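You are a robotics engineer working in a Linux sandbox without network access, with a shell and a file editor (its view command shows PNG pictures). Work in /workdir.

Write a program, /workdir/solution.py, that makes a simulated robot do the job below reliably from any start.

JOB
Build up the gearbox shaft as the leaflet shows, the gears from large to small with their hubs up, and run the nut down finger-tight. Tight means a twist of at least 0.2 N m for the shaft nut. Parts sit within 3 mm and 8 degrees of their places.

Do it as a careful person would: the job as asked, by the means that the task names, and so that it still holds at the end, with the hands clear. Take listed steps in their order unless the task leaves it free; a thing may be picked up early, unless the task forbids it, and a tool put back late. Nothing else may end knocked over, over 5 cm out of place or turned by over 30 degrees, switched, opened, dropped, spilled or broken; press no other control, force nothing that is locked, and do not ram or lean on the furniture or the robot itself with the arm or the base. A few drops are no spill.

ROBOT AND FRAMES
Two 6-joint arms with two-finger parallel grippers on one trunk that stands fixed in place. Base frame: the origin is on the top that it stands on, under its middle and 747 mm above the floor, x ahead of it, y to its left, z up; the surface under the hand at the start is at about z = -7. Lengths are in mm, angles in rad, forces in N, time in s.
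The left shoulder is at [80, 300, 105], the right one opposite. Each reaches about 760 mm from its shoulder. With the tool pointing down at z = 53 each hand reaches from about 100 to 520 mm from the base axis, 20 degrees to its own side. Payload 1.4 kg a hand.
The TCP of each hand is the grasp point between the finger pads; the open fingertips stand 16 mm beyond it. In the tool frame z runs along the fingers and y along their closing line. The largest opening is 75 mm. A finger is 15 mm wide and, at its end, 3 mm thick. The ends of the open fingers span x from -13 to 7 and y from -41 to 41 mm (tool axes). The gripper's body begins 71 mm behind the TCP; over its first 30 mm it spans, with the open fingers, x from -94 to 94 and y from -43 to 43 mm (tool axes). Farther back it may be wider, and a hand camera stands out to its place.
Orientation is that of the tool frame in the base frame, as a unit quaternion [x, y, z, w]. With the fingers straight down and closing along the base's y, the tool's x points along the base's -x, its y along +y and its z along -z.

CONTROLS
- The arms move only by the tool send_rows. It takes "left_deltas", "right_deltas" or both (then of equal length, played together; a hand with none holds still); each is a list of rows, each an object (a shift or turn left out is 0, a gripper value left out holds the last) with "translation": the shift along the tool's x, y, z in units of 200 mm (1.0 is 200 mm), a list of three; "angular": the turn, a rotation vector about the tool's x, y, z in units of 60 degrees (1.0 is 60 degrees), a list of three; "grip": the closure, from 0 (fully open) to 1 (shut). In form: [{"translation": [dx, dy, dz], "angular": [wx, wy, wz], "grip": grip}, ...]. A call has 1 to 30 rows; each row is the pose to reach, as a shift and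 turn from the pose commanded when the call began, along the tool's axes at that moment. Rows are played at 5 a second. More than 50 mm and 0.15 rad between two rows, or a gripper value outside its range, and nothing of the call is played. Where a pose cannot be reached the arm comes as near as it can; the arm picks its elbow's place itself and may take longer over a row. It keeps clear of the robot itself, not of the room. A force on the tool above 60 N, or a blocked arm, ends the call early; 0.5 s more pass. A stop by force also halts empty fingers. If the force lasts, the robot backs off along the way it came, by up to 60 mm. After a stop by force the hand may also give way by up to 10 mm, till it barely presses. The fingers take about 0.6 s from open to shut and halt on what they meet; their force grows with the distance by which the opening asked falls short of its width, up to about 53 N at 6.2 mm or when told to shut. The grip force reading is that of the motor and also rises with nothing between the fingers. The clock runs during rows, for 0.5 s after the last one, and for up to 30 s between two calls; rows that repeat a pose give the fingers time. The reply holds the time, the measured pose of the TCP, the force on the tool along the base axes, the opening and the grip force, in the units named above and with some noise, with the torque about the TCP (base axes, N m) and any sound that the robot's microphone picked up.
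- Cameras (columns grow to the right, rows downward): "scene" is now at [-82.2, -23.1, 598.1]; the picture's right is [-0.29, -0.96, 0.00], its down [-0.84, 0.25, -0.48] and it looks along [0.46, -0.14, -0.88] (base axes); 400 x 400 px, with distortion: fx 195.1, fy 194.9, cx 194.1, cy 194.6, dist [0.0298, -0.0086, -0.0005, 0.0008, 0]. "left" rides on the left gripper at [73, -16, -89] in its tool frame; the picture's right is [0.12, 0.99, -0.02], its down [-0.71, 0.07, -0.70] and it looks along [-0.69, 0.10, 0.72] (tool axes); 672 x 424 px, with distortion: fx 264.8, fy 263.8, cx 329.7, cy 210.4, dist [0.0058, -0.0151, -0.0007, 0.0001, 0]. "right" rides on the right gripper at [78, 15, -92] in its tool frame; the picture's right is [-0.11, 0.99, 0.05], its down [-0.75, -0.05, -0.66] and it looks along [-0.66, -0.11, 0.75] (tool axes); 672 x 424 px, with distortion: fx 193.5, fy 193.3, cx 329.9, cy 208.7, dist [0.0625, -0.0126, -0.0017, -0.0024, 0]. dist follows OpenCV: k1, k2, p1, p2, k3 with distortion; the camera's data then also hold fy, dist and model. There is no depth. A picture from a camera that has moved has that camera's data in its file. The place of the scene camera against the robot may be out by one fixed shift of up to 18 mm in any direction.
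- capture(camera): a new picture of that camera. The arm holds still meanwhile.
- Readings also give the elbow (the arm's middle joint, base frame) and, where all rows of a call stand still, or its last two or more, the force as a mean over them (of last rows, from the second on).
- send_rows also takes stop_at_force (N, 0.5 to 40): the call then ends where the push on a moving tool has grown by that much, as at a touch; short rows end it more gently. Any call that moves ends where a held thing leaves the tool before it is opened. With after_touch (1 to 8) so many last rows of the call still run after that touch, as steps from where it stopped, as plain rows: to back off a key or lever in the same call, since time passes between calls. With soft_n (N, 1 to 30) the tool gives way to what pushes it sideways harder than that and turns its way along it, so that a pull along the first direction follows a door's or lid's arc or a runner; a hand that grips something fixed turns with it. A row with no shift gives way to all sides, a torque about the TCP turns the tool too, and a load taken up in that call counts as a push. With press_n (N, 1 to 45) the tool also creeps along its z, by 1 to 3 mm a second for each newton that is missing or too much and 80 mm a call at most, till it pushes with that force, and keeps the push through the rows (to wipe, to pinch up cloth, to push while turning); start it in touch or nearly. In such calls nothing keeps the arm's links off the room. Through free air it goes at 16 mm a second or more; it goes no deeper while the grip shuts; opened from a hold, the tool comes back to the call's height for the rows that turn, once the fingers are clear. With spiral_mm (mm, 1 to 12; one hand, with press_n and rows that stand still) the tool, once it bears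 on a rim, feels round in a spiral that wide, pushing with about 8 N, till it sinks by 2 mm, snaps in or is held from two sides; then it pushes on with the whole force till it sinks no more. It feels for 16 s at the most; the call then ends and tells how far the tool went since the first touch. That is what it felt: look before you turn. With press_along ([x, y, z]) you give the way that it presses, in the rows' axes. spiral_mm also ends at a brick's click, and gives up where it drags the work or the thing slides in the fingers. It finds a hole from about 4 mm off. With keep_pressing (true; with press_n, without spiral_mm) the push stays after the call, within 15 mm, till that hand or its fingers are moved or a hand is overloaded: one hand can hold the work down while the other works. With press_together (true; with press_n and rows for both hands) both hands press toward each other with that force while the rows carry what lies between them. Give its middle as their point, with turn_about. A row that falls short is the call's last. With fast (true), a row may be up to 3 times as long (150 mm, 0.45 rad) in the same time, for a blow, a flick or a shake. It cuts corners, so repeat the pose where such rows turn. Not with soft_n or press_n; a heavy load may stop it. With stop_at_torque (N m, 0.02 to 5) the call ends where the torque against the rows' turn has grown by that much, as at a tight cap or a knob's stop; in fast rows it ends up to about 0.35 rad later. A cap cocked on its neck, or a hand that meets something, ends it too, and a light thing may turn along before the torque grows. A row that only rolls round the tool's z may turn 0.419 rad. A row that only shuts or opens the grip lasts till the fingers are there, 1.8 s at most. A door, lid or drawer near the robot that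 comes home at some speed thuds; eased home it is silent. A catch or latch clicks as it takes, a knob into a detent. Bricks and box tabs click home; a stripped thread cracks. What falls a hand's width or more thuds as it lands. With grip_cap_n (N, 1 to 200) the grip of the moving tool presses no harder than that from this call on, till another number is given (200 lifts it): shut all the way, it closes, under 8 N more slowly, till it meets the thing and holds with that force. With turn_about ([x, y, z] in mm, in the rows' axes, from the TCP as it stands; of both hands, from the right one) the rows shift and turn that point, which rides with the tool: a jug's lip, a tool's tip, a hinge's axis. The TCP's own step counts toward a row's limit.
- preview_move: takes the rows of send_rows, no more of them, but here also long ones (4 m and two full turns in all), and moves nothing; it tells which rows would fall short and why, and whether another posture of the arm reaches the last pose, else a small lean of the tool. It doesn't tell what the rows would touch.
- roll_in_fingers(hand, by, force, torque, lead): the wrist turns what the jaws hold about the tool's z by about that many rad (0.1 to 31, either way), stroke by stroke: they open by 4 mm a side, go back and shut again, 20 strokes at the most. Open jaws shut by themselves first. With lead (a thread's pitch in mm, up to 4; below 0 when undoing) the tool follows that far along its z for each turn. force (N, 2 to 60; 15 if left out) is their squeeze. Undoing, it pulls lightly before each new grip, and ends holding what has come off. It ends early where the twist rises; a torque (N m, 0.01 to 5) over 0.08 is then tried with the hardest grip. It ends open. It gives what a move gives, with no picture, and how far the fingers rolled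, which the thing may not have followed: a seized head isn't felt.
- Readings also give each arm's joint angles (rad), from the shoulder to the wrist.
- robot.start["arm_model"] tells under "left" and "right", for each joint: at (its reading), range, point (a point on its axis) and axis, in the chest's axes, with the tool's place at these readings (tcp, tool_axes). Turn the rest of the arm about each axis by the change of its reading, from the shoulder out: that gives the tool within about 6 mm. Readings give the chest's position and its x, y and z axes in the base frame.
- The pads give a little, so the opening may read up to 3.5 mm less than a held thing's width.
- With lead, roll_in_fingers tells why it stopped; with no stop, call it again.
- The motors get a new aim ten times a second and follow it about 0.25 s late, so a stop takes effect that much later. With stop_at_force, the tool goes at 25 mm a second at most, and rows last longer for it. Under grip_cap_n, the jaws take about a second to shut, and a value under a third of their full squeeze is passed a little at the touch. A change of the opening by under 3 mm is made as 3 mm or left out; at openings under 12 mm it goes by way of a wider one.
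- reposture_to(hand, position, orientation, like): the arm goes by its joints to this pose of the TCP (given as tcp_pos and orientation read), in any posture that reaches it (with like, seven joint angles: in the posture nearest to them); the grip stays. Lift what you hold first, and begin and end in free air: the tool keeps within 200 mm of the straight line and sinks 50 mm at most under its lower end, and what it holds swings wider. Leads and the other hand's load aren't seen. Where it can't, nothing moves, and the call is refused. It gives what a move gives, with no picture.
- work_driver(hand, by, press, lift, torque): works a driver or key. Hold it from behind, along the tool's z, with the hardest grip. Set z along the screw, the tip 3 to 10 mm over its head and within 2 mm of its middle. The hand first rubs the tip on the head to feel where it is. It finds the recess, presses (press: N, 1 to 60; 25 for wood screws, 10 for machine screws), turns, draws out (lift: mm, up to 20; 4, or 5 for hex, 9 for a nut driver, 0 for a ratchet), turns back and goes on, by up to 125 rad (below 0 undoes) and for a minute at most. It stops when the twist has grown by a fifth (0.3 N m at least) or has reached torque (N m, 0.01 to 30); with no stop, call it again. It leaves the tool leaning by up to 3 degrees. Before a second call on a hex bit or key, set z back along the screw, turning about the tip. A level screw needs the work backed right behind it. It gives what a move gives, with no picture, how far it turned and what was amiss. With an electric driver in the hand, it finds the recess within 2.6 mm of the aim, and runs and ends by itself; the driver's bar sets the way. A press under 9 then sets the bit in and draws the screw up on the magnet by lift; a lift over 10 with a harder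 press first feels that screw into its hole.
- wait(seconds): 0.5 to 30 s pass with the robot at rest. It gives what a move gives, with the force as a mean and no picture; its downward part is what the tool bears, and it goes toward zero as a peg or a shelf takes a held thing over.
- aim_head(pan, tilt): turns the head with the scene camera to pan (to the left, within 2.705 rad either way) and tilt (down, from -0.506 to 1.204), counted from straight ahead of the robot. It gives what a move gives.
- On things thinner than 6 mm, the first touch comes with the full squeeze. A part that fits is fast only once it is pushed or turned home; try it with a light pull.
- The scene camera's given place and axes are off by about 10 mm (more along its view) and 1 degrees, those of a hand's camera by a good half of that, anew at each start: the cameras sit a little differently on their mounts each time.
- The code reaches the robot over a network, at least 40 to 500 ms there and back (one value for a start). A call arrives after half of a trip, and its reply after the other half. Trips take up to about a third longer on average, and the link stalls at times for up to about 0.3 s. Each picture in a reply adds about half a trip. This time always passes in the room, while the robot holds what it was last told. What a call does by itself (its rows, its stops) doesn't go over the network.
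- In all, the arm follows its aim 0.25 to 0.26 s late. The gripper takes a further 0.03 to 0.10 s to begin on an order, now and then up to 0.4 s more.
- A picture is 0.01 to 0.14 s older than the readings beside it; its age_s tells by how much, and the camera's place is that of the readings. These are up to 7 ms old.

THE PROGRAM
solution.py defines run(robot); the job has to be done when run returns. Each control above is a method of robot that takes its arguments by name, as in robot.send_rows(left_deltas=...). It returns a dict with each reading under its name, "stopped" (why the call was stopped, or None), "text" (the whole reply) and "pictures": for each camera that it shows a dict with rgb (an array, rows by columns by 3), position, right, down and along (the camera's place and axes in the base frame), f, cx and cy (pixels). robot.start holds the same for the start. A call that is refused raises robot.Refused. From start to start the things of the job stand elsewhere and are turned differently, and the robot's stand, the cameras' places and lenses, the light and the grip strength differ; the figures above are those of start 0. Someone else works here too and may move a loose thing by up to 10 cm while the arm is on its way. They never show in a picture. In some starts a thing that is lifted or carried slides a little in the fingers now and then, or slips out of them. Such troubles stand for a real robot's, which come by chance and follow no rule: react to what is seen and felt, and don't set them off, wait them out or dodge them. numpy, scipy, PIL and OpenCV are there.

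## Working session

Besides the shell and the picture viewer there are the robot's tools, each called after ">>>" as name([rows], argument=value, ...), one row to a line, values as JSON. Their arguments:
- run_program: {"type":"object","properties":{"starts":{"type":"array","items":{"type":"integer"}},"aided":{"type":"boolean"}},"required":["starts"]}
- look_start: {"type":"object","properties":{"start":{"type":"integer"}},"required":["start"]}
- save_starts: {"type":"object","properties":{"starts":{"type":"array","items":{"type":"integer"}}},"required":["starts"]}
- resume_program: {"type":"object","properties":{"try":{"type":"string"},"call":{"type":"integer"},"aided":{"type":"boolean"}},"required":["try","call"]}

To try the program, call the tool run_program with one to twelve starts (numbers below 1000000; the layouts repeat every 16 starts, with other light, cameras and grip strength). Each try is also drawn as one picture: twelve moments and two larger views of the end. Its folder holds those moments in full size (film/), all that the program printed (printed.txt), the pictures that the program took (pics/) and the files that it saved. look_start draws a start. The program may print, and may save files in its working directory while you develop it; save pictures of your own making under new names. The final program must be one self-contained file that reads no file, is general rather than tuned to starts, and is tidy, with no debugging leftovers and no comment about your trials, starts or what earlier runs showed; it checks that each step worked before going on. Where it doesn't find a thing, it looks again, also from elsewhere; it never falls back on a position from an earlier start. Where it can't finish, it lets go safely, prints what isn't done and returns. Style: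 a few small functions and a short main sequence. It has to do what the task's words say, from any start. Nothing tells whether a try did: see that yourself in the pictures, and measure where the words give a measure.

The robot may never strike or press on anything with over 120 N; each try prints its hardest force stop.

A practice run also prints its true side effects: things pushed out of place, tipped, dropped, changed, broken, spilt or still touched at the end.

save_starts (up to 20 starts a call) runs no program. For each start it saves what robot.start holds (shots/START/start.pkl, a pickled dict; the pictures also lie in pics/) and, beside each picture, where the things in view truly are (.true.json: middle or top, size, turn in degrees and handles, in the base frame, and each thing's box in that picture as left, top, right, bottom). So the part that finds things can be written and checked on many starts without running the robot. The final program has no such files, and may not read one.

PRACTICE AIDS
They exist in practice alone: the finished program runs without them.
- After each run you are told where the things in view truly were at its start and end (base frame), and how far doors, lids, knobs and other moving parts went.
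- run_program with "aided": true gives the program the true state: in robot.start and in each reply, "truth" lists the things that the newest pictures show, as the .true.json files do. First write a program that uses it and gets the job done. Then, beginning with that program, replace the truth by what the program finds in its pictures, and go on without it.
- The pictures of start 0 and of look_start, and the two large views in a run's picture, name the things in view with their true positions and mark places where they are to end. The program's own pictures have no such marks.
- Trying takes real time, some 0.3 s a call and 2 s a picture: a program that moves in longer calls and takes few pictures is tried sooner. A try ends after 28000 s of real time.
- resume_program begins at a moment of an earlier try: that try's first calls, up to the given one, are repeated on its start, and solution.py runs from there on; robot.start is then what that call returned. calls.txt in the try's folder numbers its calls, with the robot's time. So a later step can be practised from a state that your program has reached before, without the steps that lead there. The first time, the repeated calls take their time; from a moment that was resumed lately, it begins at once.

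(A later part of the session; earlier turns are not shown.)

>>> run_program(starts=[1000,2017,3026,4035,5044,6053,7062,8071,9081,10090,11099,12108], aided=false)

```text
start 1000: the program ran to its end; ended at 1684 s after 1041 calls; force stops 0; side effects: none; picture: runs/036_start1000/film.png
truly, at the start (base frame, mm): large ball bearing middle [129.0, -50.0, 4.0], turned -137.0 degrees; large gear middle [363.0, 231.0, 7.0], turned 46.0 degrees; medium splined gear middle [385.0, -199.0, 7.0], turned 80.0 degrees; brass selector sleeve middle [276.0, 132.0, 5.0], turned 13.0 degrees; medium plain gear middle [157.0, 44.0, 7.0], turned 66.0 degrees; small gear middle [438.0, 23.0, 7.0], turned 84.0 degrees; black spacer middle [430.0, 95.0, 4.0], turned 120.0 degrees; small ball bearing middle [272.0, -184.0, 3.0], turned -161.0 degrees; shaft washer middle [268.0, -89.0, 18.0], turned -92.0 degrees; shaft nut middle [145.0, -188.0, 3.0], turned -110.0 degrees; toothed steel plate middle [459.0, 421.0, 18.0], turned -92.0 degrees; toothed steel plate middle [309.0, 427.0, 18.0], turned -92.0 degrees; clutch spring middle [448.0, 532.0, 23.0], turned -90.0 degrees; clutch spring middle [382.0, 550.0, 23.0], turned -92.0 degrees; knurled spring nut middle [337.0, 544.0, 18.0], turned -88.0 degrees; knurled spring nut middle [264.0, 539.0, 18.0], turned -89.0 degrees
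truly, at the end (base frame, mm): large gear middle [297.0, 15.0, 49.0], turned 8.0 degrees; medium splined gear middle [297.0, 15.0, 68.0], turned 86.0 degrees; brass selector sleeve middle [297.0, 15.0, 85.0], turned -34.0 degrees; medium plain gear middle [298.0, 14.0, 102.0], turned 84.0 degrees; small gear middle [297.0, 14.0, 121.0], turned 84.0 degrees; black spacer middle [297.0, 15.0, 137.0], turned 103.0 degrees; small ball bearing middle [298.0, 15.0, 149.0], turned -137.0 degrees; shaft washer middle [297.0, 14.0, 157.0], turned -87.0 degrees; shaft nut middle [297.0, 15.0, 164.0], turned -42.0 degrees; toothed steel plate middle [459.0, 421.0, 18.0], turned -92.0 degrees; toothed steel plate middle [309.0, 427.0, 18.0], turned -92.0 degrees; clutch spring middle [448.0, 532.0, 23.0], turned -90.0 degrees; clutch spring middle [382.0, 550.0, 23.0], turned -92.0 degrees; knurled spring nut middle [337.0, 544.0, 18.0], turned -88.0 degrees; knurled spring nut middle [264.0, 539.0, 18.0], turned -89.0 degrees; brass thrust button middle [482.0, 571.0, 12.0], turned -92.0 degrees
Trying again: no free way for the left arm.
Trying again: no free way for the left arm.
Trying again: no free way for the left arm.
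Trying again: no free way for the left arm.
Trying again: the nut lies otherwise than was thought.

start 2017: the program ran to its end; ended at 1596 s after 806 calls; force stops 0; side effects: none; picture: runs/036_start2017/film.png
truly, at the start (base frame, mm): large ball bearing middle [459.0, -2.0, -3.0], turned 106.0 degrees; large gear middle [408.0, 155.0, 0.0], turned 153.0 degrees; medium splined gear middle [385.0, -195.0, 0.0], turned 35.0 degrees; brass selector sleeve middle [228.0, -215.0, -2.0], turned -53.0 degrees; medium plain gear middle [279.0, 228.0, 0.0], turned -1.0 degrees; small gear middle [126.0, 81.0, 0.0], turned -132.0 degrees; black spacer middle [380.0, -56.0, -3.0], turned 118.0 degrees; small ball bearing middle [471.0, -102.0, -4.0], turned -47.0 degrees; shaft washer middle [281.0, -67.0, 2.0], turned -95.0 degrees; toothed steel plate middle [436.0, 447.0, 10.0], turned -91.0 degrees; toothed steel plate middle [280.0, 445.0, 10.0], turned -75.0 degrees; clutch spring middle [408.0, 571.0, 17.0], turned -91.0 degrees; clutch spring middle [356.0, 572.0, 17.0], turned -91.0 degrees; knurled spring nut middle [298.0, 568.0, 12.0], turned -77.0 degrees; brass thrust button middle [461.0, 596.0, 5.0], turned -91.0 degrees; gear stack leaflet middle [614.0, 31.0, 133.0], turned -91.0 degrees
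truly, at the end (base frame, mm): large gear middle [285.0, 36.0, 44.0], turned 116.0 degrees; medium splined gear middle [285.0, 36.0, 63.0], turned 90.0 degrees; medium plain gear middle [285.0, 36.0, 99.0], turned -75.0 degrees; small gear middle [285.0, 36.0, 119.0], turned -151.0 degrees; black spacer middle [285.0, 36.0, 136.0], turned 156.0 degrees; small ball bearing middle [285.0, 36.0, 149.0], turned 8.0 degrees; shaft washer middle [286.0, 37.0, 157.0], turned 3.0 degrees; shaft nut middle [285.0, 36.0, 164.0], turned 99.0 degrees; toothed steel plate middle [436.0, 447.0, 10.0], turned -91.0 degrees; toothed steel plate middle [280.0, 445.0, 10.0], turned -75.0 degrees; clutch spring middle [408.0, 571.0, 17.0], turned -91.0 degrees; clutch spring middle [356.0, 572.0, 17.0], turned -91.0 degrees; knurled spring nut middle [298.0, 568.0, 12.0], turned -77.0 degrees; gear stack leaflet middle [614.0, 31.0, 133.0], turned -91.0 degrees; clutch spring middle [408.0, 623.0, 17.0], turned -91.0 degrees; clutch spring middle [357.0, 624.0, 17.0], turned -91.0 degrees
Trying again: the medium plain gear is no longer where it was.

start 3026: the program ran to its end; ended at 1818 s after 1005 calls; force stops 0; side effects: none; picture: runs/036_start3026/film.png
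truly, at the start (base frame, mm): large ball bearing middle [117.0, -35.0, 5.0], turned -84.0 degrees; large gear middle [432.0, 218.0, 8.0], turned -47.0 degrees; medium splined gear middle [219.0, -21.0, 8.0], turned -143.0 degrees; brass selector sleeve middle [361.0, 57.0, 6.0], turned -5.0 degrees; medium plain gear middle [276.0, 192.0, 8.0], turned -69.0 degrees; small gear middle [408.0, -137.0, 8.0], turned 125.0 degrees; black spacer middle [214.0, -206.0, 5.0], turned 64.0 degrees; small ball bearing middle [371.0, -285.0, 4.0], turned 76.0 degrees; shaft washer middle [275.0, -96.0, 18.0], turned -90.0 degrees; shaft nut middle [223.0, 59.0, 3.0], turned 158.0 degrees; toothed steel plate middle [410.0, 423.0, 18.0], turned -74.0 degrees; toothed steel plate middle [293.0, 422.0, 18.0], turned -90.0 degrees; clutch spring middle [408.0, 530.0, 24.0], turned -83.0 degrees; knurled spring nut middle [307.0, 533.0, 19.0], turned -104.0 degrees; clutch spring middle [362.0, 560.0, 24.0], turned -93.0 degrees; brass thrust button middle [459.0, 572.0, 12.0], turned -90.0 degrees
truly, at the end (base frame, mm): large gear middle [299.0, 9.0, 49.0], turned -98.0 degrees; medium splined gear middle [299.0, 9.0, 68.0], turned -153.0 degrees; brass selector sleeve middle [299.0, 9.0, 85.0], turned 95.0 degrees; medium plain gear middle [300.0, 9.0, 102.0], turned -82.0 degrees; small gear middle [299.0, 8.0, 121.0], turned 149.0 degrees; black spacer middle [299.0, 9.0, 137.0], turned 115.0 degrees; small ball bearing middle [299.0, 9.0, 149.0], turned 121.0 degrees; shaft washer middle [299.0, 9.0, 157.0], turned -81.0 degrees; shaft nut middle [299.0, 9.0, 164.0], turned 93.0 degrees; toothed steel plate middle [410.0, 423.0, 18.0], turned -74.0 degrees; toothed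 steel plate middle [293.0, 422.0, 18.0], turned -90.0 degrees; knurled spring nut middle [307.0, 533.0, 19.0], turned -104.0 degrees; clutch spring middle [362.0, 560.0, 24.0], turned -93.0 degrees; clutch spring middle [393.0, 593.0, 24.0], turned -91.0 degrees; knurled spring nut middle [305.0, 589.0, 19.0], turned -99.0 degrees; clutch spring middle [356.0, 611.0, 24.0], turned -83.0 degrees

start 4035: the program ran to its end; ended at 1582 s after 1246 calls; force stops 0; side effects: none; picture: runs/036_start4035/film.png
truly, at the start (base frame, mm): large ball bearing middle [239.0, 40.0, -3.0], turned -86.0 degrees; large gear middle [415.0, -333.0, 0.0], turned -131.0 degrees; medium splined gear middle [343.0, 106.0, 0.0], turned -121.0 degrees; brass selector sleeve middle [129.0, 146.0, -2.0], turned -127.0 degrees; medium plain gear middle [390.0, -62.0, 0.0], turned 7.0 degrees; small gear middle [306.0, 241.0, 0.0], turned -35.0 degrees; black spacer middle [178.0, -200.0, -3.0], turned 0.0 degrees; small ball bearing middle [175.0, -85.0, -4.0], turned -110.0 degrees; shaft washer middle [261.0, -147.0, 10.0], turned -86.0 degrees; shaft nut middle [88.0, -173.0, -4.0], turned 26.0 degrees; toothed steel plate middle [392.0, 382.0, 10.0], turned -86.0 degrees; toothed steel plate middle [243.0, 371.0, 10.0], turned -86.0 degrees; clutch spring middle [393.0, 488.0, 17.0], turned -43.0 degrees; clutch spring middle [298.0, 481.0, 17.0], turned -53.0 degrees; brass thrust button middle [402.0, 533.0, 5.0], turned -86.0 degrees; knurled spring nut middle [245.0, 482.0, 12.0], turned -70.0 degrees
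truly, at the end (base frame, mm): large gear middle [278.0, -40.0, 43.0], turned -77.0 degrees; medium splined gear middle [278.0, -40.0, 63.0], turned -148.0 degrees; brass selector sleeve middle [278.0, -40.0, 80.0], turned -145.0 degrees; medium plain gear middle [278.0, -40.0, 98.0], turned 21.0 degrees; small gear middle [278.0, -40.0, 117.0], turned -87.0 degrees; black spacer middle [278.0, -40.0, 134.0], turned 65.0 degrees; small ball bearing middle [278.0, -40.0, 146.0], turned -93.0 degrees; shaft washer middle [278.0, -41.0, 154.0], turned -64.0 degrees; shaft nut middle [278.0, -40.0, 162.0], turned 61.0 degrees; toothed steel plate middle [392.0, 382.0, 10.0], turned -86.0 degrees; toothed steel plate middle [243.0, 371.0, 10.0], turned -86.0 degrees; clutch spring middle [393.0, 488.0, 17.0], turned -43.0 degrees; clutch spring middle [298.0, 481.0, 17.0], turned -53.0 degrees; knurled spring nut middle [245.0, 482.0, 12.0], turned -70.0 degrees; brass thrust button middle [402.0, 533.0, 5.0], turned -86.0 degrees; clutch spring middle [330.0, 548.0, 17.0], turned -102.0 degrees
Trying again: the right arm fell short.
Trying again: no free way for the left arm.
Trying again: no free way for the left arm.

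start 5044: the program ran to its end; ended at 1604 s after 900 calls; force stops 0; side effects: none; picture: runs/036_start5044/film.png
truly, at the start (base frame, mm): large ball bearing middle [369.0, 35.0, 1.0], turned 173.0 degrees; large gear middle [376.0, 279.0, 4.0], turned 92.0 degrees; medium splined gear middle [293.0, -228.0, 4.0], turned -37.0 degrees; brass selector sleeve middle [119.0, -13.0, 2.0], turned -173.0 degrees; medium plain gear middle [321.0, 150.0, 4.0], turned -159.0 degrees; small gear middle [164.0, 276.0, 4.0], turned 67.0 degrees; black spacer middle [216.0, 149.0, 1.0], turned -153.0 degrees; small ball bearing middle [385.0, -120.0, 1.0], turned 43.0 degrees; shaft washer middle [294.0, -108.0, 7.0], turned -94.0 degrees; shaft nut middle [388.0, -25.0, 0.0], turned -17.0 degrees; toothed steel plate middle [377.0, 419.0, 15.0], turned -86.0 degrees; toothed steel plate middle [227.0, 408.0, 15.0], turned -86.0 degrees; clutch spring middle [355.0, 526.0, 20.0], turned -34.0 degrees; clutch spring middle [286.0, 538.0, 20.0], turned -86.0 degrees; brass thrust button middle [383.0, 569.0, 9.0], turned -86.0 degrees; gear stack leaflet middle [551.0, -19.0, 121.0], turned -90.0 degrees
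truly, at the end (base frame, mm): large gear middle [261.0, -4.0, 46.0], turned 27.0 degrees; medium splined gear middle [262.0, -3.0, 65.0], turned -27.0 degrees; medium plain gear middle [261.0, -4.0, 99.0], turned 173.0 degrees; small gear middle [262.0, -4.0, 118.0], turned -27.0 degrees; black spacer middle [261.0, -4.0, 134.0], turned -176.0 degrees; small ball bearing middle [261.0, -4.0, 146.0], turned 69.0 degrees; shaft washer middle [261.0, -4.0, 154.0], turned -74.0 degrees; shaft nut middle [262.0, -4.0, 161.0], turned -50.0 degrees; toothed steel plate middle [377.0, 419.0, 15.0], turned -86.0 degrees; toothed steel plate middle [227.0, 408.0, 15.0], turned -86.0 degrees; clutch spring middle [355.0, 526.0, 20.0], turned -34.0 degrees; clutch spring middle [286.0, 538.0, 20.0], turned -86.0 degrees; gear stack leaflet middle [551.0, -19.0, 121.0], turned -90.0 degrees; brass thrust button middle [383.0, 569.0, 9.0], turned -86.0 degrees; knurled spring nut middle [243.0, 539.0, 16.0], turned -95.0 degrees; clutch spring middle [334.0, 606.0, 20.0], turned -94.0 degrees

start 6053: the program ran to its end; ended at 1811 s after 1076 calls; force stops 0; side effects: none; picture: runs/036_start6053/film.png
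truly, at the start (base frame, mm): large ball bearing middle [342.0, 259.0, -2.0], turned -61.0 degrees; large gear middle [338.0, 108.0, 1.0], turned -94.0 degrees; medium splined gear middle [269.0, -261.0, 1.0], turned 131.0 degrees; brass selector sleeve middle [444.0, -26.0, -1.0], turned -35.0 degrees; medium plain gear middle [203.0, 227.0, 1.0], turned 169.0 degrees; small gear middle [151.0, -150.0, 1.0], turned -18.0 degrees; black spacer middle [161.0, 64.0, -2.0], turned 165.0 degrees; small ball bearing middle [250.0, 19.0, 5.0], turned 92.0 degrees; shaft washer middle [259.0, -105.0, 11.0], turned -92.0 degrees; toothed steel plate middle [449.0, 406.0, 11.0], turned -92.0 degrees; toothed steel plate middle [299.0, 412.0, 11.0], turned -92.0 degrees; gear stack leaflet middle [577.0, -140.0, 115.0], turned -91.0 degrees; knurled spring nut middle [321.0, 517.0, 12.0], turned -89.0 degrees; clutch spring middle [422.0, 532.0, 17.0], turned -92.0 degrees; clutch spring middle [377.0, 545.0, 17.0], turned -104.0 degrees; knurled spring nut middle [263.0, 525.0, 12.0], turned -79.0 degrees
truly, at the end (base frame, mm): large gear middle [288.0, -1.0, 43.0], turned -112.0 degrees; medium splined gear middle [288.0, -1.0, 63.0], turned 145.0 degrees; medium plain gear middle [287.0, -1.0, 98.0], turned 114.0 degrees; small gear middle [287.0, -1.0, 117.0], turned -34.0 degrees; black spacer middle [288.0, -1.0, 134.0], turned 180.0 degrees; small ball bearing middle [287.0, -1.0, 146.0], turned 55.0 degrees; shaft washer middle [288.0, -1.0, 154.0], turned -84.0 degrees; shaft nut middle [288.0, -1.0, 161.0], turned 65.0 degrees; toothed steel plate middle [449.0, 406.0, 11.0], turned -92.0 degrees; toothed steel plate middle [299.0, 412.0, 11.0], turned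 -92.0 degrees; gear stack leaflet middle [577.0, -140.0, 115.0], turned -91.0 degrees; knurled spring nut middle [321.0, 517.0, 12.0], turned -89.0 degrees; clutch spring middle [422.0, 532.0, 17.0], turned -92.0 degrees; clutch spring middle [377.0, 545.0, 17.0], turned -104.0 degrees; knurled spring nut middle [263.0, 525.0, 12.0], turned -79.0 degrees; clutch spring middle [389.0, 595.0, 17.0], turned -71.0 degrees

start 7062: the program ran to its end; ended at 2284 s after 1140 calls; force stops 0; side effects: none; picture: runs/036_start7062/film.png
truly, at the start (base frame, mm): large ball bearing middle [288.0, 170.0, 3.0], turned 23.0 degrees; large gear middle [403.0, 176.0, 6.0], turned 130.0 degrees; medium splined gear middle [440.0, -181.0, 6.0], turned -52.0 degrees; brass selector sleeve middle [137.0, 242.0, 4.0], turned 177.0 degrees; medium plain gear middle [412.0, -47.0, 6.0], turned 16.0 degrees; small gear middle [105.0, 126.0, 6.0], turned 139.0 degrees; black spacer middle [390.0, 19.0, 3.0], turned -136.0 degrees; small ball bearing middle [184.0, -67.0, 2.0], turned -86.0 degrees; shaft washer middle [254.0, -142.0, 17.0], turned -86.0 degrees; shaft nut middle [350.0, -319.0, 2.0], turned 144.0 degrees; toothed steel plate middle [388.0, 386.0, 17.0], turned -86.0 degrees; toothed steel plate middle [269.0, 376.0, 17.0], turned -84.0 degrees; clutch spring middle [295.0, 486.0, 22.0], turned -89.0 degrees; brass thrust button middle [395.0, 537.0, 11.0], turned -86.0 degrees; clutch spring middle [321.0, 536.0, 22.0], turned -92.0 degrees; knurled spring nut middle [191.0, 486.0, 17.0], turned -95.0 degrees
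truly, at the end (base frame, mm): large gear middle [272.0, -36.0, 48.0], turned 96.0 degrees; medium splined gear middle [272.0, -36.0, 67.0], turned -27.0 degrees; brass selector sleeve middle [272.0, -36.0, 83.0], turned 95.0 degrees; medium plain gear middle [272.0, -36.0, 100.0], turned 20.0 degrees; small gear middle [272.0, -36.0, 119.0], turned 92.0 degrees; black spacer middle [272.0, -36.0, 135.0], turned -153.0 degrees; small ball bearing middle [272.0, -36.0, 148.0], turned -56.0 degrees; shaft washer middle [271.0, -36.0, 155.0], turned -66.0 degrees; shaft nut middle [272.0, -36.0, 162.0], turned -116.0 degrees; toothed steel plate middle [388.0, 386.0, 17.0], turned -86.0 degrees; toothed steel plate middle [269.0, 376.0, 17.0], turned -84.0 degrees; clutch spring middle [295.0, 486.0, 22.0], turned -89.0 degrees; knurled spring nut middle [247.0, 487.0, 17.0], turned -96.0 degrees; brass thrust button middle [395.0, 537.0, 11.0], turned -86.0 degrees; clutch spring middle [321.0, 536.0, 22.0], turned -92.0 degrees; knurled spring nut middle [254.0, 537.0, 17.0], turned -73.0 degrees
Trying again: the large bearing is no longer where it was.
Trying again: no free way for the right arm.
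Trying again: stopped in row 5 (left hand): the held thing left the tool; the commanded pose is now the measured one.
Trying again: no free way for the right arm.

start 8071: the program ran to its end; ended at 1754 s after 954 calls; force stops 0; side effects: none; picture: runs/036_start8071/film.png
truly, at the start (base frame, mm): large ball bearing middle [424.0, -181.0, -2.0], turned 107.0 degrees; large gear middle [435.0, 145.0, 1.0], turned 76.0 degrees; medium splined gear middle [397.0, -66.0, 1.0], turned 14.0 degrees; brass selector sleeve middle [73.0, -98.0, -1.0], turned -18.0 degrees; medium plain gear middle [214.0, 123.0, 1.0], turned -7.0 degrees; small gear middle [242.0, -326.0, 1.0], turned 170.0 degrees; black spacer middle [289.0, -258.0, -2.0], turned 149.0 degrees; small ball bearing middle [218.0, 20.0, -3.0], turned -11.0 degrees; shaft washer middle [251.0, -194.0, 11.0], turned -89.0 degrees; shaft nut middle [336.0, 41.0, -3.0], turned -173.0 degrees; toothed steel plate middle [380.0, 322.0, 11.0], turned -124.0 degrees; toothed steel plate middle [266.0, 324.0, 11.0], turned -89.0 degrees; clutch spring middle [344.0, 429.0, 18.0], turned -76.0 degrees; knurled spring nut middle [291.0, 435.0, 13.0], turned -98.0 degrees; clutch spring middle [367.0, 471.0, 18.0], turned -68.0 degrees; brass thrust button middle [436.0, 476.0, 6.0], turned -89.0 degrees
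truly, at the end (base frame, mm): large gear middle [275.0, -89.0, 44.0], turned 38.0 degrees; medium splined gear middle [276.0, -89.0, 64.0], turned -30.0 degrees; brass selector sleeve middle [275.0, -89.0, 82.0], turned -31.0 degrees; medium plain gear middle [275.0, -89.0, 99.0], turned -26.0 degrees; small gear middle [275.0, -89.0, 119.0], turned -147.0 degrees; black spacer middle [275.0, -89.0, 136.0], turned 123.0 degrees; small ball bearing middle [275.0, -89.0, 149.0], turned -31.0 degrees; shaft washer middle [275.0, -89.0, 156.0], turned -66.0 degrees; shaft nut middle [275.0, -89.0, 164.0], turned 38.0 degrees; toothed steel plate middle [380.0, 322.0, 11.0], turned -124.0 degrees; clutch spring middle [344.0, 429.0, 18.0], turned -76.0 degrees; toothed steel plate middle [266.0, 324.0, 11.0], turned -89.0 degrees; clutch spring middle [367.0, 471.0, 18.0], turned -68.0 degrees; knurled spring nut middle [291.0, 435.0, 13.0], turned -98.0 degrees; brass thrust button middle [436.0, 476.0, 6.0], turned -89.0 degrees; clutch spring middle [376.0, 513.0, 18.0], turned -82.0 degrees
Trying again: stopped in row 5 (right hand): the held thing left the tool; the commanded pose is now the measured one.
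Trying again: stopped in row 5 (right hand): the held thing left the tool; the commanded pose is now the measured one.

start 9081: the program ran to its end; ended at 1944 s after 870 calls; force stops 0; side effects: none; picture: runs/036_start9081/film.png
truly, at the start (base frame, mm): large ball bearing middle [370.0, 102.0, 1.0], turned 30.0 degrees; large gear middle [385.0, 289.0, 4.0], turned 157.0 degrees; medium splined gear middle [387.0, -169.0, 4.0], turned -93.0 degrees; brass selector sleeve middle [50.0, 144.0, 2.0], turned -100.0 degrees; medium plain gear middle [274.0, 196.0, 4.0], turned -85.0 degrees; small gear middle [131.0, 24.0, 4.0], turned 94.0 degrees; black spacer middle [441.0, -58.0, 1.0], turned 112.0 degrees; small ball bearing middle [395.0, -271.0, 0.0], turned 40.0 degrees; shaft washer middle [254.0, -68.0, 14.0], turned -89.0 degrees; shaft nut middle [275.0, -164.0, -1.0], turned 92.0 degrees; toothed steel plate middle [414.0, 453.0, 14.0], turned -89.0 degrees; toothed steel plate middle [264.0, 450.0, 14.0], turned -89.0 degrees; clutch spring middle [379.0, 577.0, 20.0], turned -89.0 degrees; clutch spring middle [329.0, 576.0, 20.0], turned -89.0 degrees; knurled spring nut middle [279.0, 575.0, 15.0], turned -89.0 degrees; brass thrust button middle [429.0, 603.0, 8.0], turned -89.0 degrees
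truly, at the end (base frame, mm): large gear middle [277.0, 37.0, 46.0], turned 95.0 degrees; medium splined gear middle [276.0, 37.0, 65.0], turned -88.0 degrees; brass selector sleeve middle [276.0, 37.0, 82.0], turned 149.0 degrees; medium plain gear middle [277.0, 38.0, 99.0], turned -110.0 degrees; small gear middle [277.0, 37.0, 118.0], turned 87.0 degrees; black spacer middle [276.0, 37.0, 135.0], turned -179.0 degrees; small ball bearing middle [277.0, 38.0, 147.0], turned 93.0 degrees; shaft washer middle [276.0, 37.0, 155.0], turned -77.0 degrees; shaft nut middle [277.0, 37.0, 162.0], turned -69.0 degrees; toothed steel plate middle [414.0, 453.0, 14.0], turned -89.0 degrees; toothed steel plate middle [264.0, 450.0, 14.0], turned -89.0 degrees; clutch spring middle [379.0, 577.0, 20.0], turned -89.0 degrees; clutch spring middle [329.0, 576.0, 20.0], turned -89.0 degrees; knurled spring nut middle [279.0, 575.0, 15.0], turned -89.0 degrees; brass thrust button middle [429.0, 603.0, 8.0], turned -89.0 degrees; gear stack leaflet middle [604.0, 25.0, 123.0], turned -90.0 degrees

start 10090: the program ran to its end; ended at 1915 s after 912 calls; force stops 0; side effects: none; picture: runs/036_start10090/film.png
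truly, at the start (base frame, mm): large ball bearing middle [194.0, 5.0, -2.0], turned 158.0 degrees; large gear middle [423.0, -44.0, 1.0], turned -2.0 degrees; medium splined gear middle [407.0, 225.0, 1.0], turned 74.0 degrees; brass selector sleeve middle [102.0, 130.0, -1.0], turned -70.0 degrees; medium plain gear middle [223.0, -246.0, 1.0], turned 68.0 degrees; small gear middle [364.0, -159.0, 1.0], turned -110.0 degrees; black spacer middle [450.0, 129.0, -2.0], turned 59.0 degrees; small ball bearing middle [421.0, 61.0, -3.0], turned -30.0 degrees; shaft washer middle [257.0, -72.0, 11.0], turned -93.0 degrees; shaft nut middle [323.0, 187.0, -4.0], turned -14.0 degrees; toothed steel plate middle [452.0, 438.0, 11.0], turned -93.0 degrees; toothed steel plate middle [302.0, 445.0, 11.0], turned -93.0 degrees; clutch spring middle [490.0, 545.0, 16.0], turned -94.0 degrees; clutch spring middle [376.0, 567.0, 16.0], turned -93.0 degrees; knurled spring nut middle [328.0, 569.0, 12.0], turned -93.0 degrees; brass thrust button middle [476.0, 587.0, 5.0], turned -93.0 degrees
truly, at the end (base frame, mm): large gear middle [287.0, 32.0, 42.0], turned -23.0 degrees; medium splined gear middle [288.0, 32.0, 60.0], turned 26.0 degrees; brass selector sleeve middle [287.0, 32.0, 77.0], turned -91.0 degrees; medium plain gear middle [287.0, 32.0, 94.0], turned 120.0 degrees; small gear middle [287.0, 33.0, 113.0], turned -93.0 degrees; black spacer middle [287.0, 32.0, 129.0], turned -72.0 degrees; small ball bearing middle [287.0, 32.0, 141.0], turned -46.0 degrees; shaft washer middle [288.0, 33.0, 148.0], turned -81.0 degrees; shaft nut middle [287.0, 32.0, 155.0], turned 24.0 degrees; toothed steel plate middle [452.0, 438.0, 11.0], turned -93.0 degrees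; toothed steel plate middle [302.0, 445.0, 11.0], turned -93.0 degrees; knurled spring nut middle [328.0, 569.0, 12.0], turned -93.0 degrees; knurled spring nut middle [279.0, 572.0, 12.0], turned -93.0 degrees; clutch spring middle [405.0, 602.0, 16.0], turned -131.0 degrees; gear stack leaflet middle [608.0, -20.0, 131.0], turned -93.0 degrees; knurled spring nut middle [330.0, 618.0, 12.0], turned -93.0 degrees
Trying again: stopped in row 7 (left hand): the held thing left the tool; the commanded pose is now the measured one.

start 11099: the program ran to its end; ended at 1671 s after 923 calls; force stops 0; side effects: none; picture: runs/036_start11099/film.png
truly, at the start (base frame, mm): large ball bearing middle [432.0, -116.0, 3.0], turned 0.0 degrees; large gear middle [270.0, 116.0, 5.0], turned -106.0 degrees; medium splined gear middle [155.0, 70.0, 5.0], turned -89.0 degrees; brass selector sleeve middle [183.0, -9.0, 3.0], turned 78.0 degrees; medium plain gear middle [460.0, 1.0, 5.0], turned -35.0 degrees; small gear middle [105.0, -149.0, 5.0], turned 145.0 degrees; black spacer middle [454.0, 99.0, 3.0], turned -8.0 degrees; small ball bearing middle [429.0, -275.0, 2.0], turned 0.0 degrees; shaft washer middle [260.0, -184.0, 16.0], turned -94.0 degrees; shaft nut middle [158.0, -230.0, 1.0], turned 38.0 degrees; toothed steel plate middle [465.0, 322.0, 16.0], turned -94.0 degrees; toothed steel plate middle [315.0, 332.0, 16.0], turned -94.0 degrees; clutch spring middle [432.0, 438.0, 22.0], turned -73.0 degrees; knurled spring nut middle [344.0, 439.0, 17.0], turned -83.0 degrees; clutch spring middle [390.0, 472.0, 22.0], turned -106.0 degrees; knurled spring nut middle [301.0, 443.0, 17.0], turned -110.0 degrees
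truly, at the end (base frame, mm): large gear middle [292.0, -81.0, 47.0], turned -121.0 degrees; medium splined gear middle [292.0, -81.0, 66.0], turned -158.0 degrees; brass selector sleeve middle [292.0, -81.0, 84.0], turned 27.0 degrees; medium plain gear middle [292.0, -81.0, 101.0], turned 1.0 degrees; small gear middle [292.0, -81.0, 120.0], turned 144.0 degrees; black spacer middle [292.0, -80.0, 136.0], turned -61.0 degrees; small ball bearing middle [292.0, -80.0, 148.0], turned 22.0 degrees; shaft washer middle [292.0, -81.0, 156.0], turned -73.0 degrees; shaft nut middle [292.0, -81.0, 163.0], turned 116.0 degrees; toothed steel plate middle [465.0, 322.0, 16.0], turned -94.0 degrees; toothed steel plate middle [315.0, 332.0, 16.0], turned -94.0 degrees; clutch spring middle [432.0, 438.0, 22.0], turned -73.0 degrees; knurled spring nut middle [344.0, 439.0, 17.0], turned -83.0 degrees; clutch spring middle [390.0, 472.0, 22.0], turned -106.0 degrees; knurled spring nut middle [301.0, 443.0, 17.0], turned -110.0 degrees; knurled spring nut middle [335.0, 486.0, 17.0], turned -142.0 degrees

start 12108: the program ran to its end; ended at 1930 s after 1075 calls; force stops 0; side effects: none; picture: runs/036_start12108/film.png
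truly, at the start (base frame, mm): large ball bearing middle [362.0, -77.0, 0.0], turned -108.0 degrees; large gear middle [293.0, 263.0, 3.0], turned -21.0 degrees; medium splined gear middle [360.0, -243.0, 3.0], turned 85.0 degrees; brass selector sleeve middle [347.0, 32.0, 1.0], turned -107.0 degrees; medium plain gear middle [136.0, 215.0, 3.0], turned -13.0 degrees; small gear middle [157.0, -138.0, 3.0], turned 10.0 degrees; black spacer middle [147.0, 34.0, 0.0], turned -47.0 degrees; small ball bearing middle [93.0, 104.0, -1.0], turned 107.0 degrees; shaft washer middle [227.0, -37.0, 13.0], turned -95.0 degrees; shaft nut middle [430.0, 122.0, -2.0], turned -125.0 degrees; toothed steel plate middle [441.0, 465.0, 13.0], turned -95.0 degrees; toothed steel plate middle [291.0, 478.0, 13.0], turned -95.0 degrees; clutch spring middle [421.0, 591.0, 20.0], turned -95.0 degrees; clutch spring middle [370.0, 596.0, 20.0], turned -95.0 degrees; gear stack leaflet middle [579.0, 11.0, 116.0], turned -98.0 degrees; brass thrust button middle [475.0, 612.0, 8.0], turned -95.0 degrees
truly, at the end (base frame, mm): large gear middle [261.0, 66.0, 46.0], turned -60.0 degrees; medium splined gear middle [261.0, 66.0, 66.0], turned 145.0 degrees; brass selector sleeve middle [261.0, 66.0, 84.0], turned -151.0 degrees; medium plain gear middle [261.0, 65.0, 101.0], turned -84.0 degrees; small gear middle [261.0, 66.0, 121.0], turned 24.0 degrees; black spacer middle [261.0, 66.0, 138.0], turned -25.0 degrees; small ball bearing middle [261.0, 66.0, 150.0], turned 118.0 degrees; shaft washer middle [261.0, 66.0, 158.0], turned -80.0 degrees; shaft nut middle [261.0, 66.0, 166.0], turned -164.0 degrees; toothed steel plate middle [441.0, 465.0, 13.0], turned -95.0 degrees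; toothed steel plate middle [291.0, 478.0, 13.0], turned -95.0 degrees; gear stack leaflet middle [579.0, 11.0, 116.0], turned -98.0 degrees; clutch spring middle [374.0, 647.0, 20.0], turned -95.0 degrees
Trying again: the large bearing is no longer where it was.
```

```bash
cd /workdir && cmp solution.py dev/final_v2.py && echo same && wc -l solution.py && ls runs | tail -15 && ls runs/036_start8071 && python3 -m py_compile solution.py && echo ok
```

```text
same
1357 solution.py
035_start85
035_start86
035_start88
036_start1000
036_start10090
036_start11099
036_start12108
036_start2017
036_start3026
036_start4035
036_start5044
036_start6053
036_start7062
036_start8071
036_start9081
calls.txt
film
film.png
pics
printed.txt
solution.py
ok
```

View /workdir/runs/036_start8071/film.png

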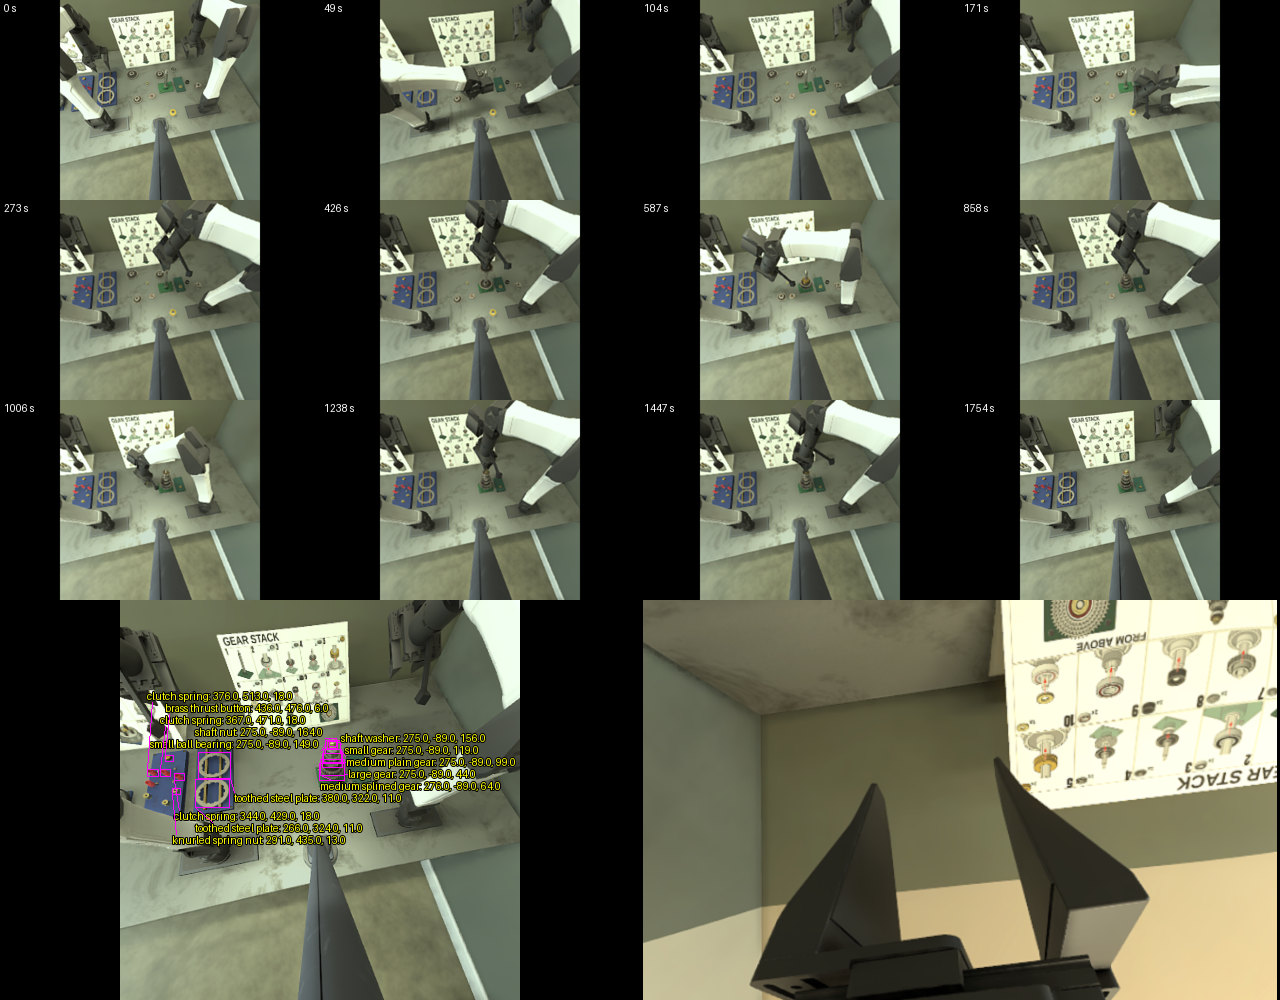

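```bash
cd /workdir && for d in runs/036_*; do echo "== $d $(cmp -s $d/solution.py solution.py && echo same-file)"; cat $d/printed.txt | cut -c1-220 | head -20; done
```

```text
== runs/036_start1000 same-file
Trying again: no free way for the left arm.
Trying again: no free way for the left arm.
Trying again: no free way for the left arm.
Trying again: no free way for the left arm.
Trying again: the nut lies otherwise than was thought.
== runs/036_start10090 same-file
Trying again: stopped in row 7 (left hand): the held thing left the tool; the commanded pose is now the measured one.
== runs/036_start11099 same-file
== runs/036_start12108 same-file
Trying again: the large bearing is no longer where it was.
== runs/036_start2017 same-file
Trying again: the medium plain gear is no longer where it was.
== runs/036_start3026 same-file
== runs/036_start4035 same-file
Trying again: the right arm fell short.
Trying again: no free way for the left arm.
Trying again: no free way for the left arm.
== runs/036_start5044 same-file
== runs/036_start6053 same-file
== runs/036_start7062 same-file
Trying again: the large bearing is no longer where it was.
Trying again: no free way for the right arm.
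Trying again: stopped in row 5 (left hand): the held thing left the tool; the commanded pose is now the measured one.
Trying again: no free way for the right arm.
== runs/036_start8071 same-file
Trying again: stopped in row 5 (right hand): the held thing left the tool; the commanded pose is now the measured one.
Trying again: stopped in row 5 (right hand): the held thing left the tool; the commanded pose is now the measured one.
== runs/036_start9081 same-file
```

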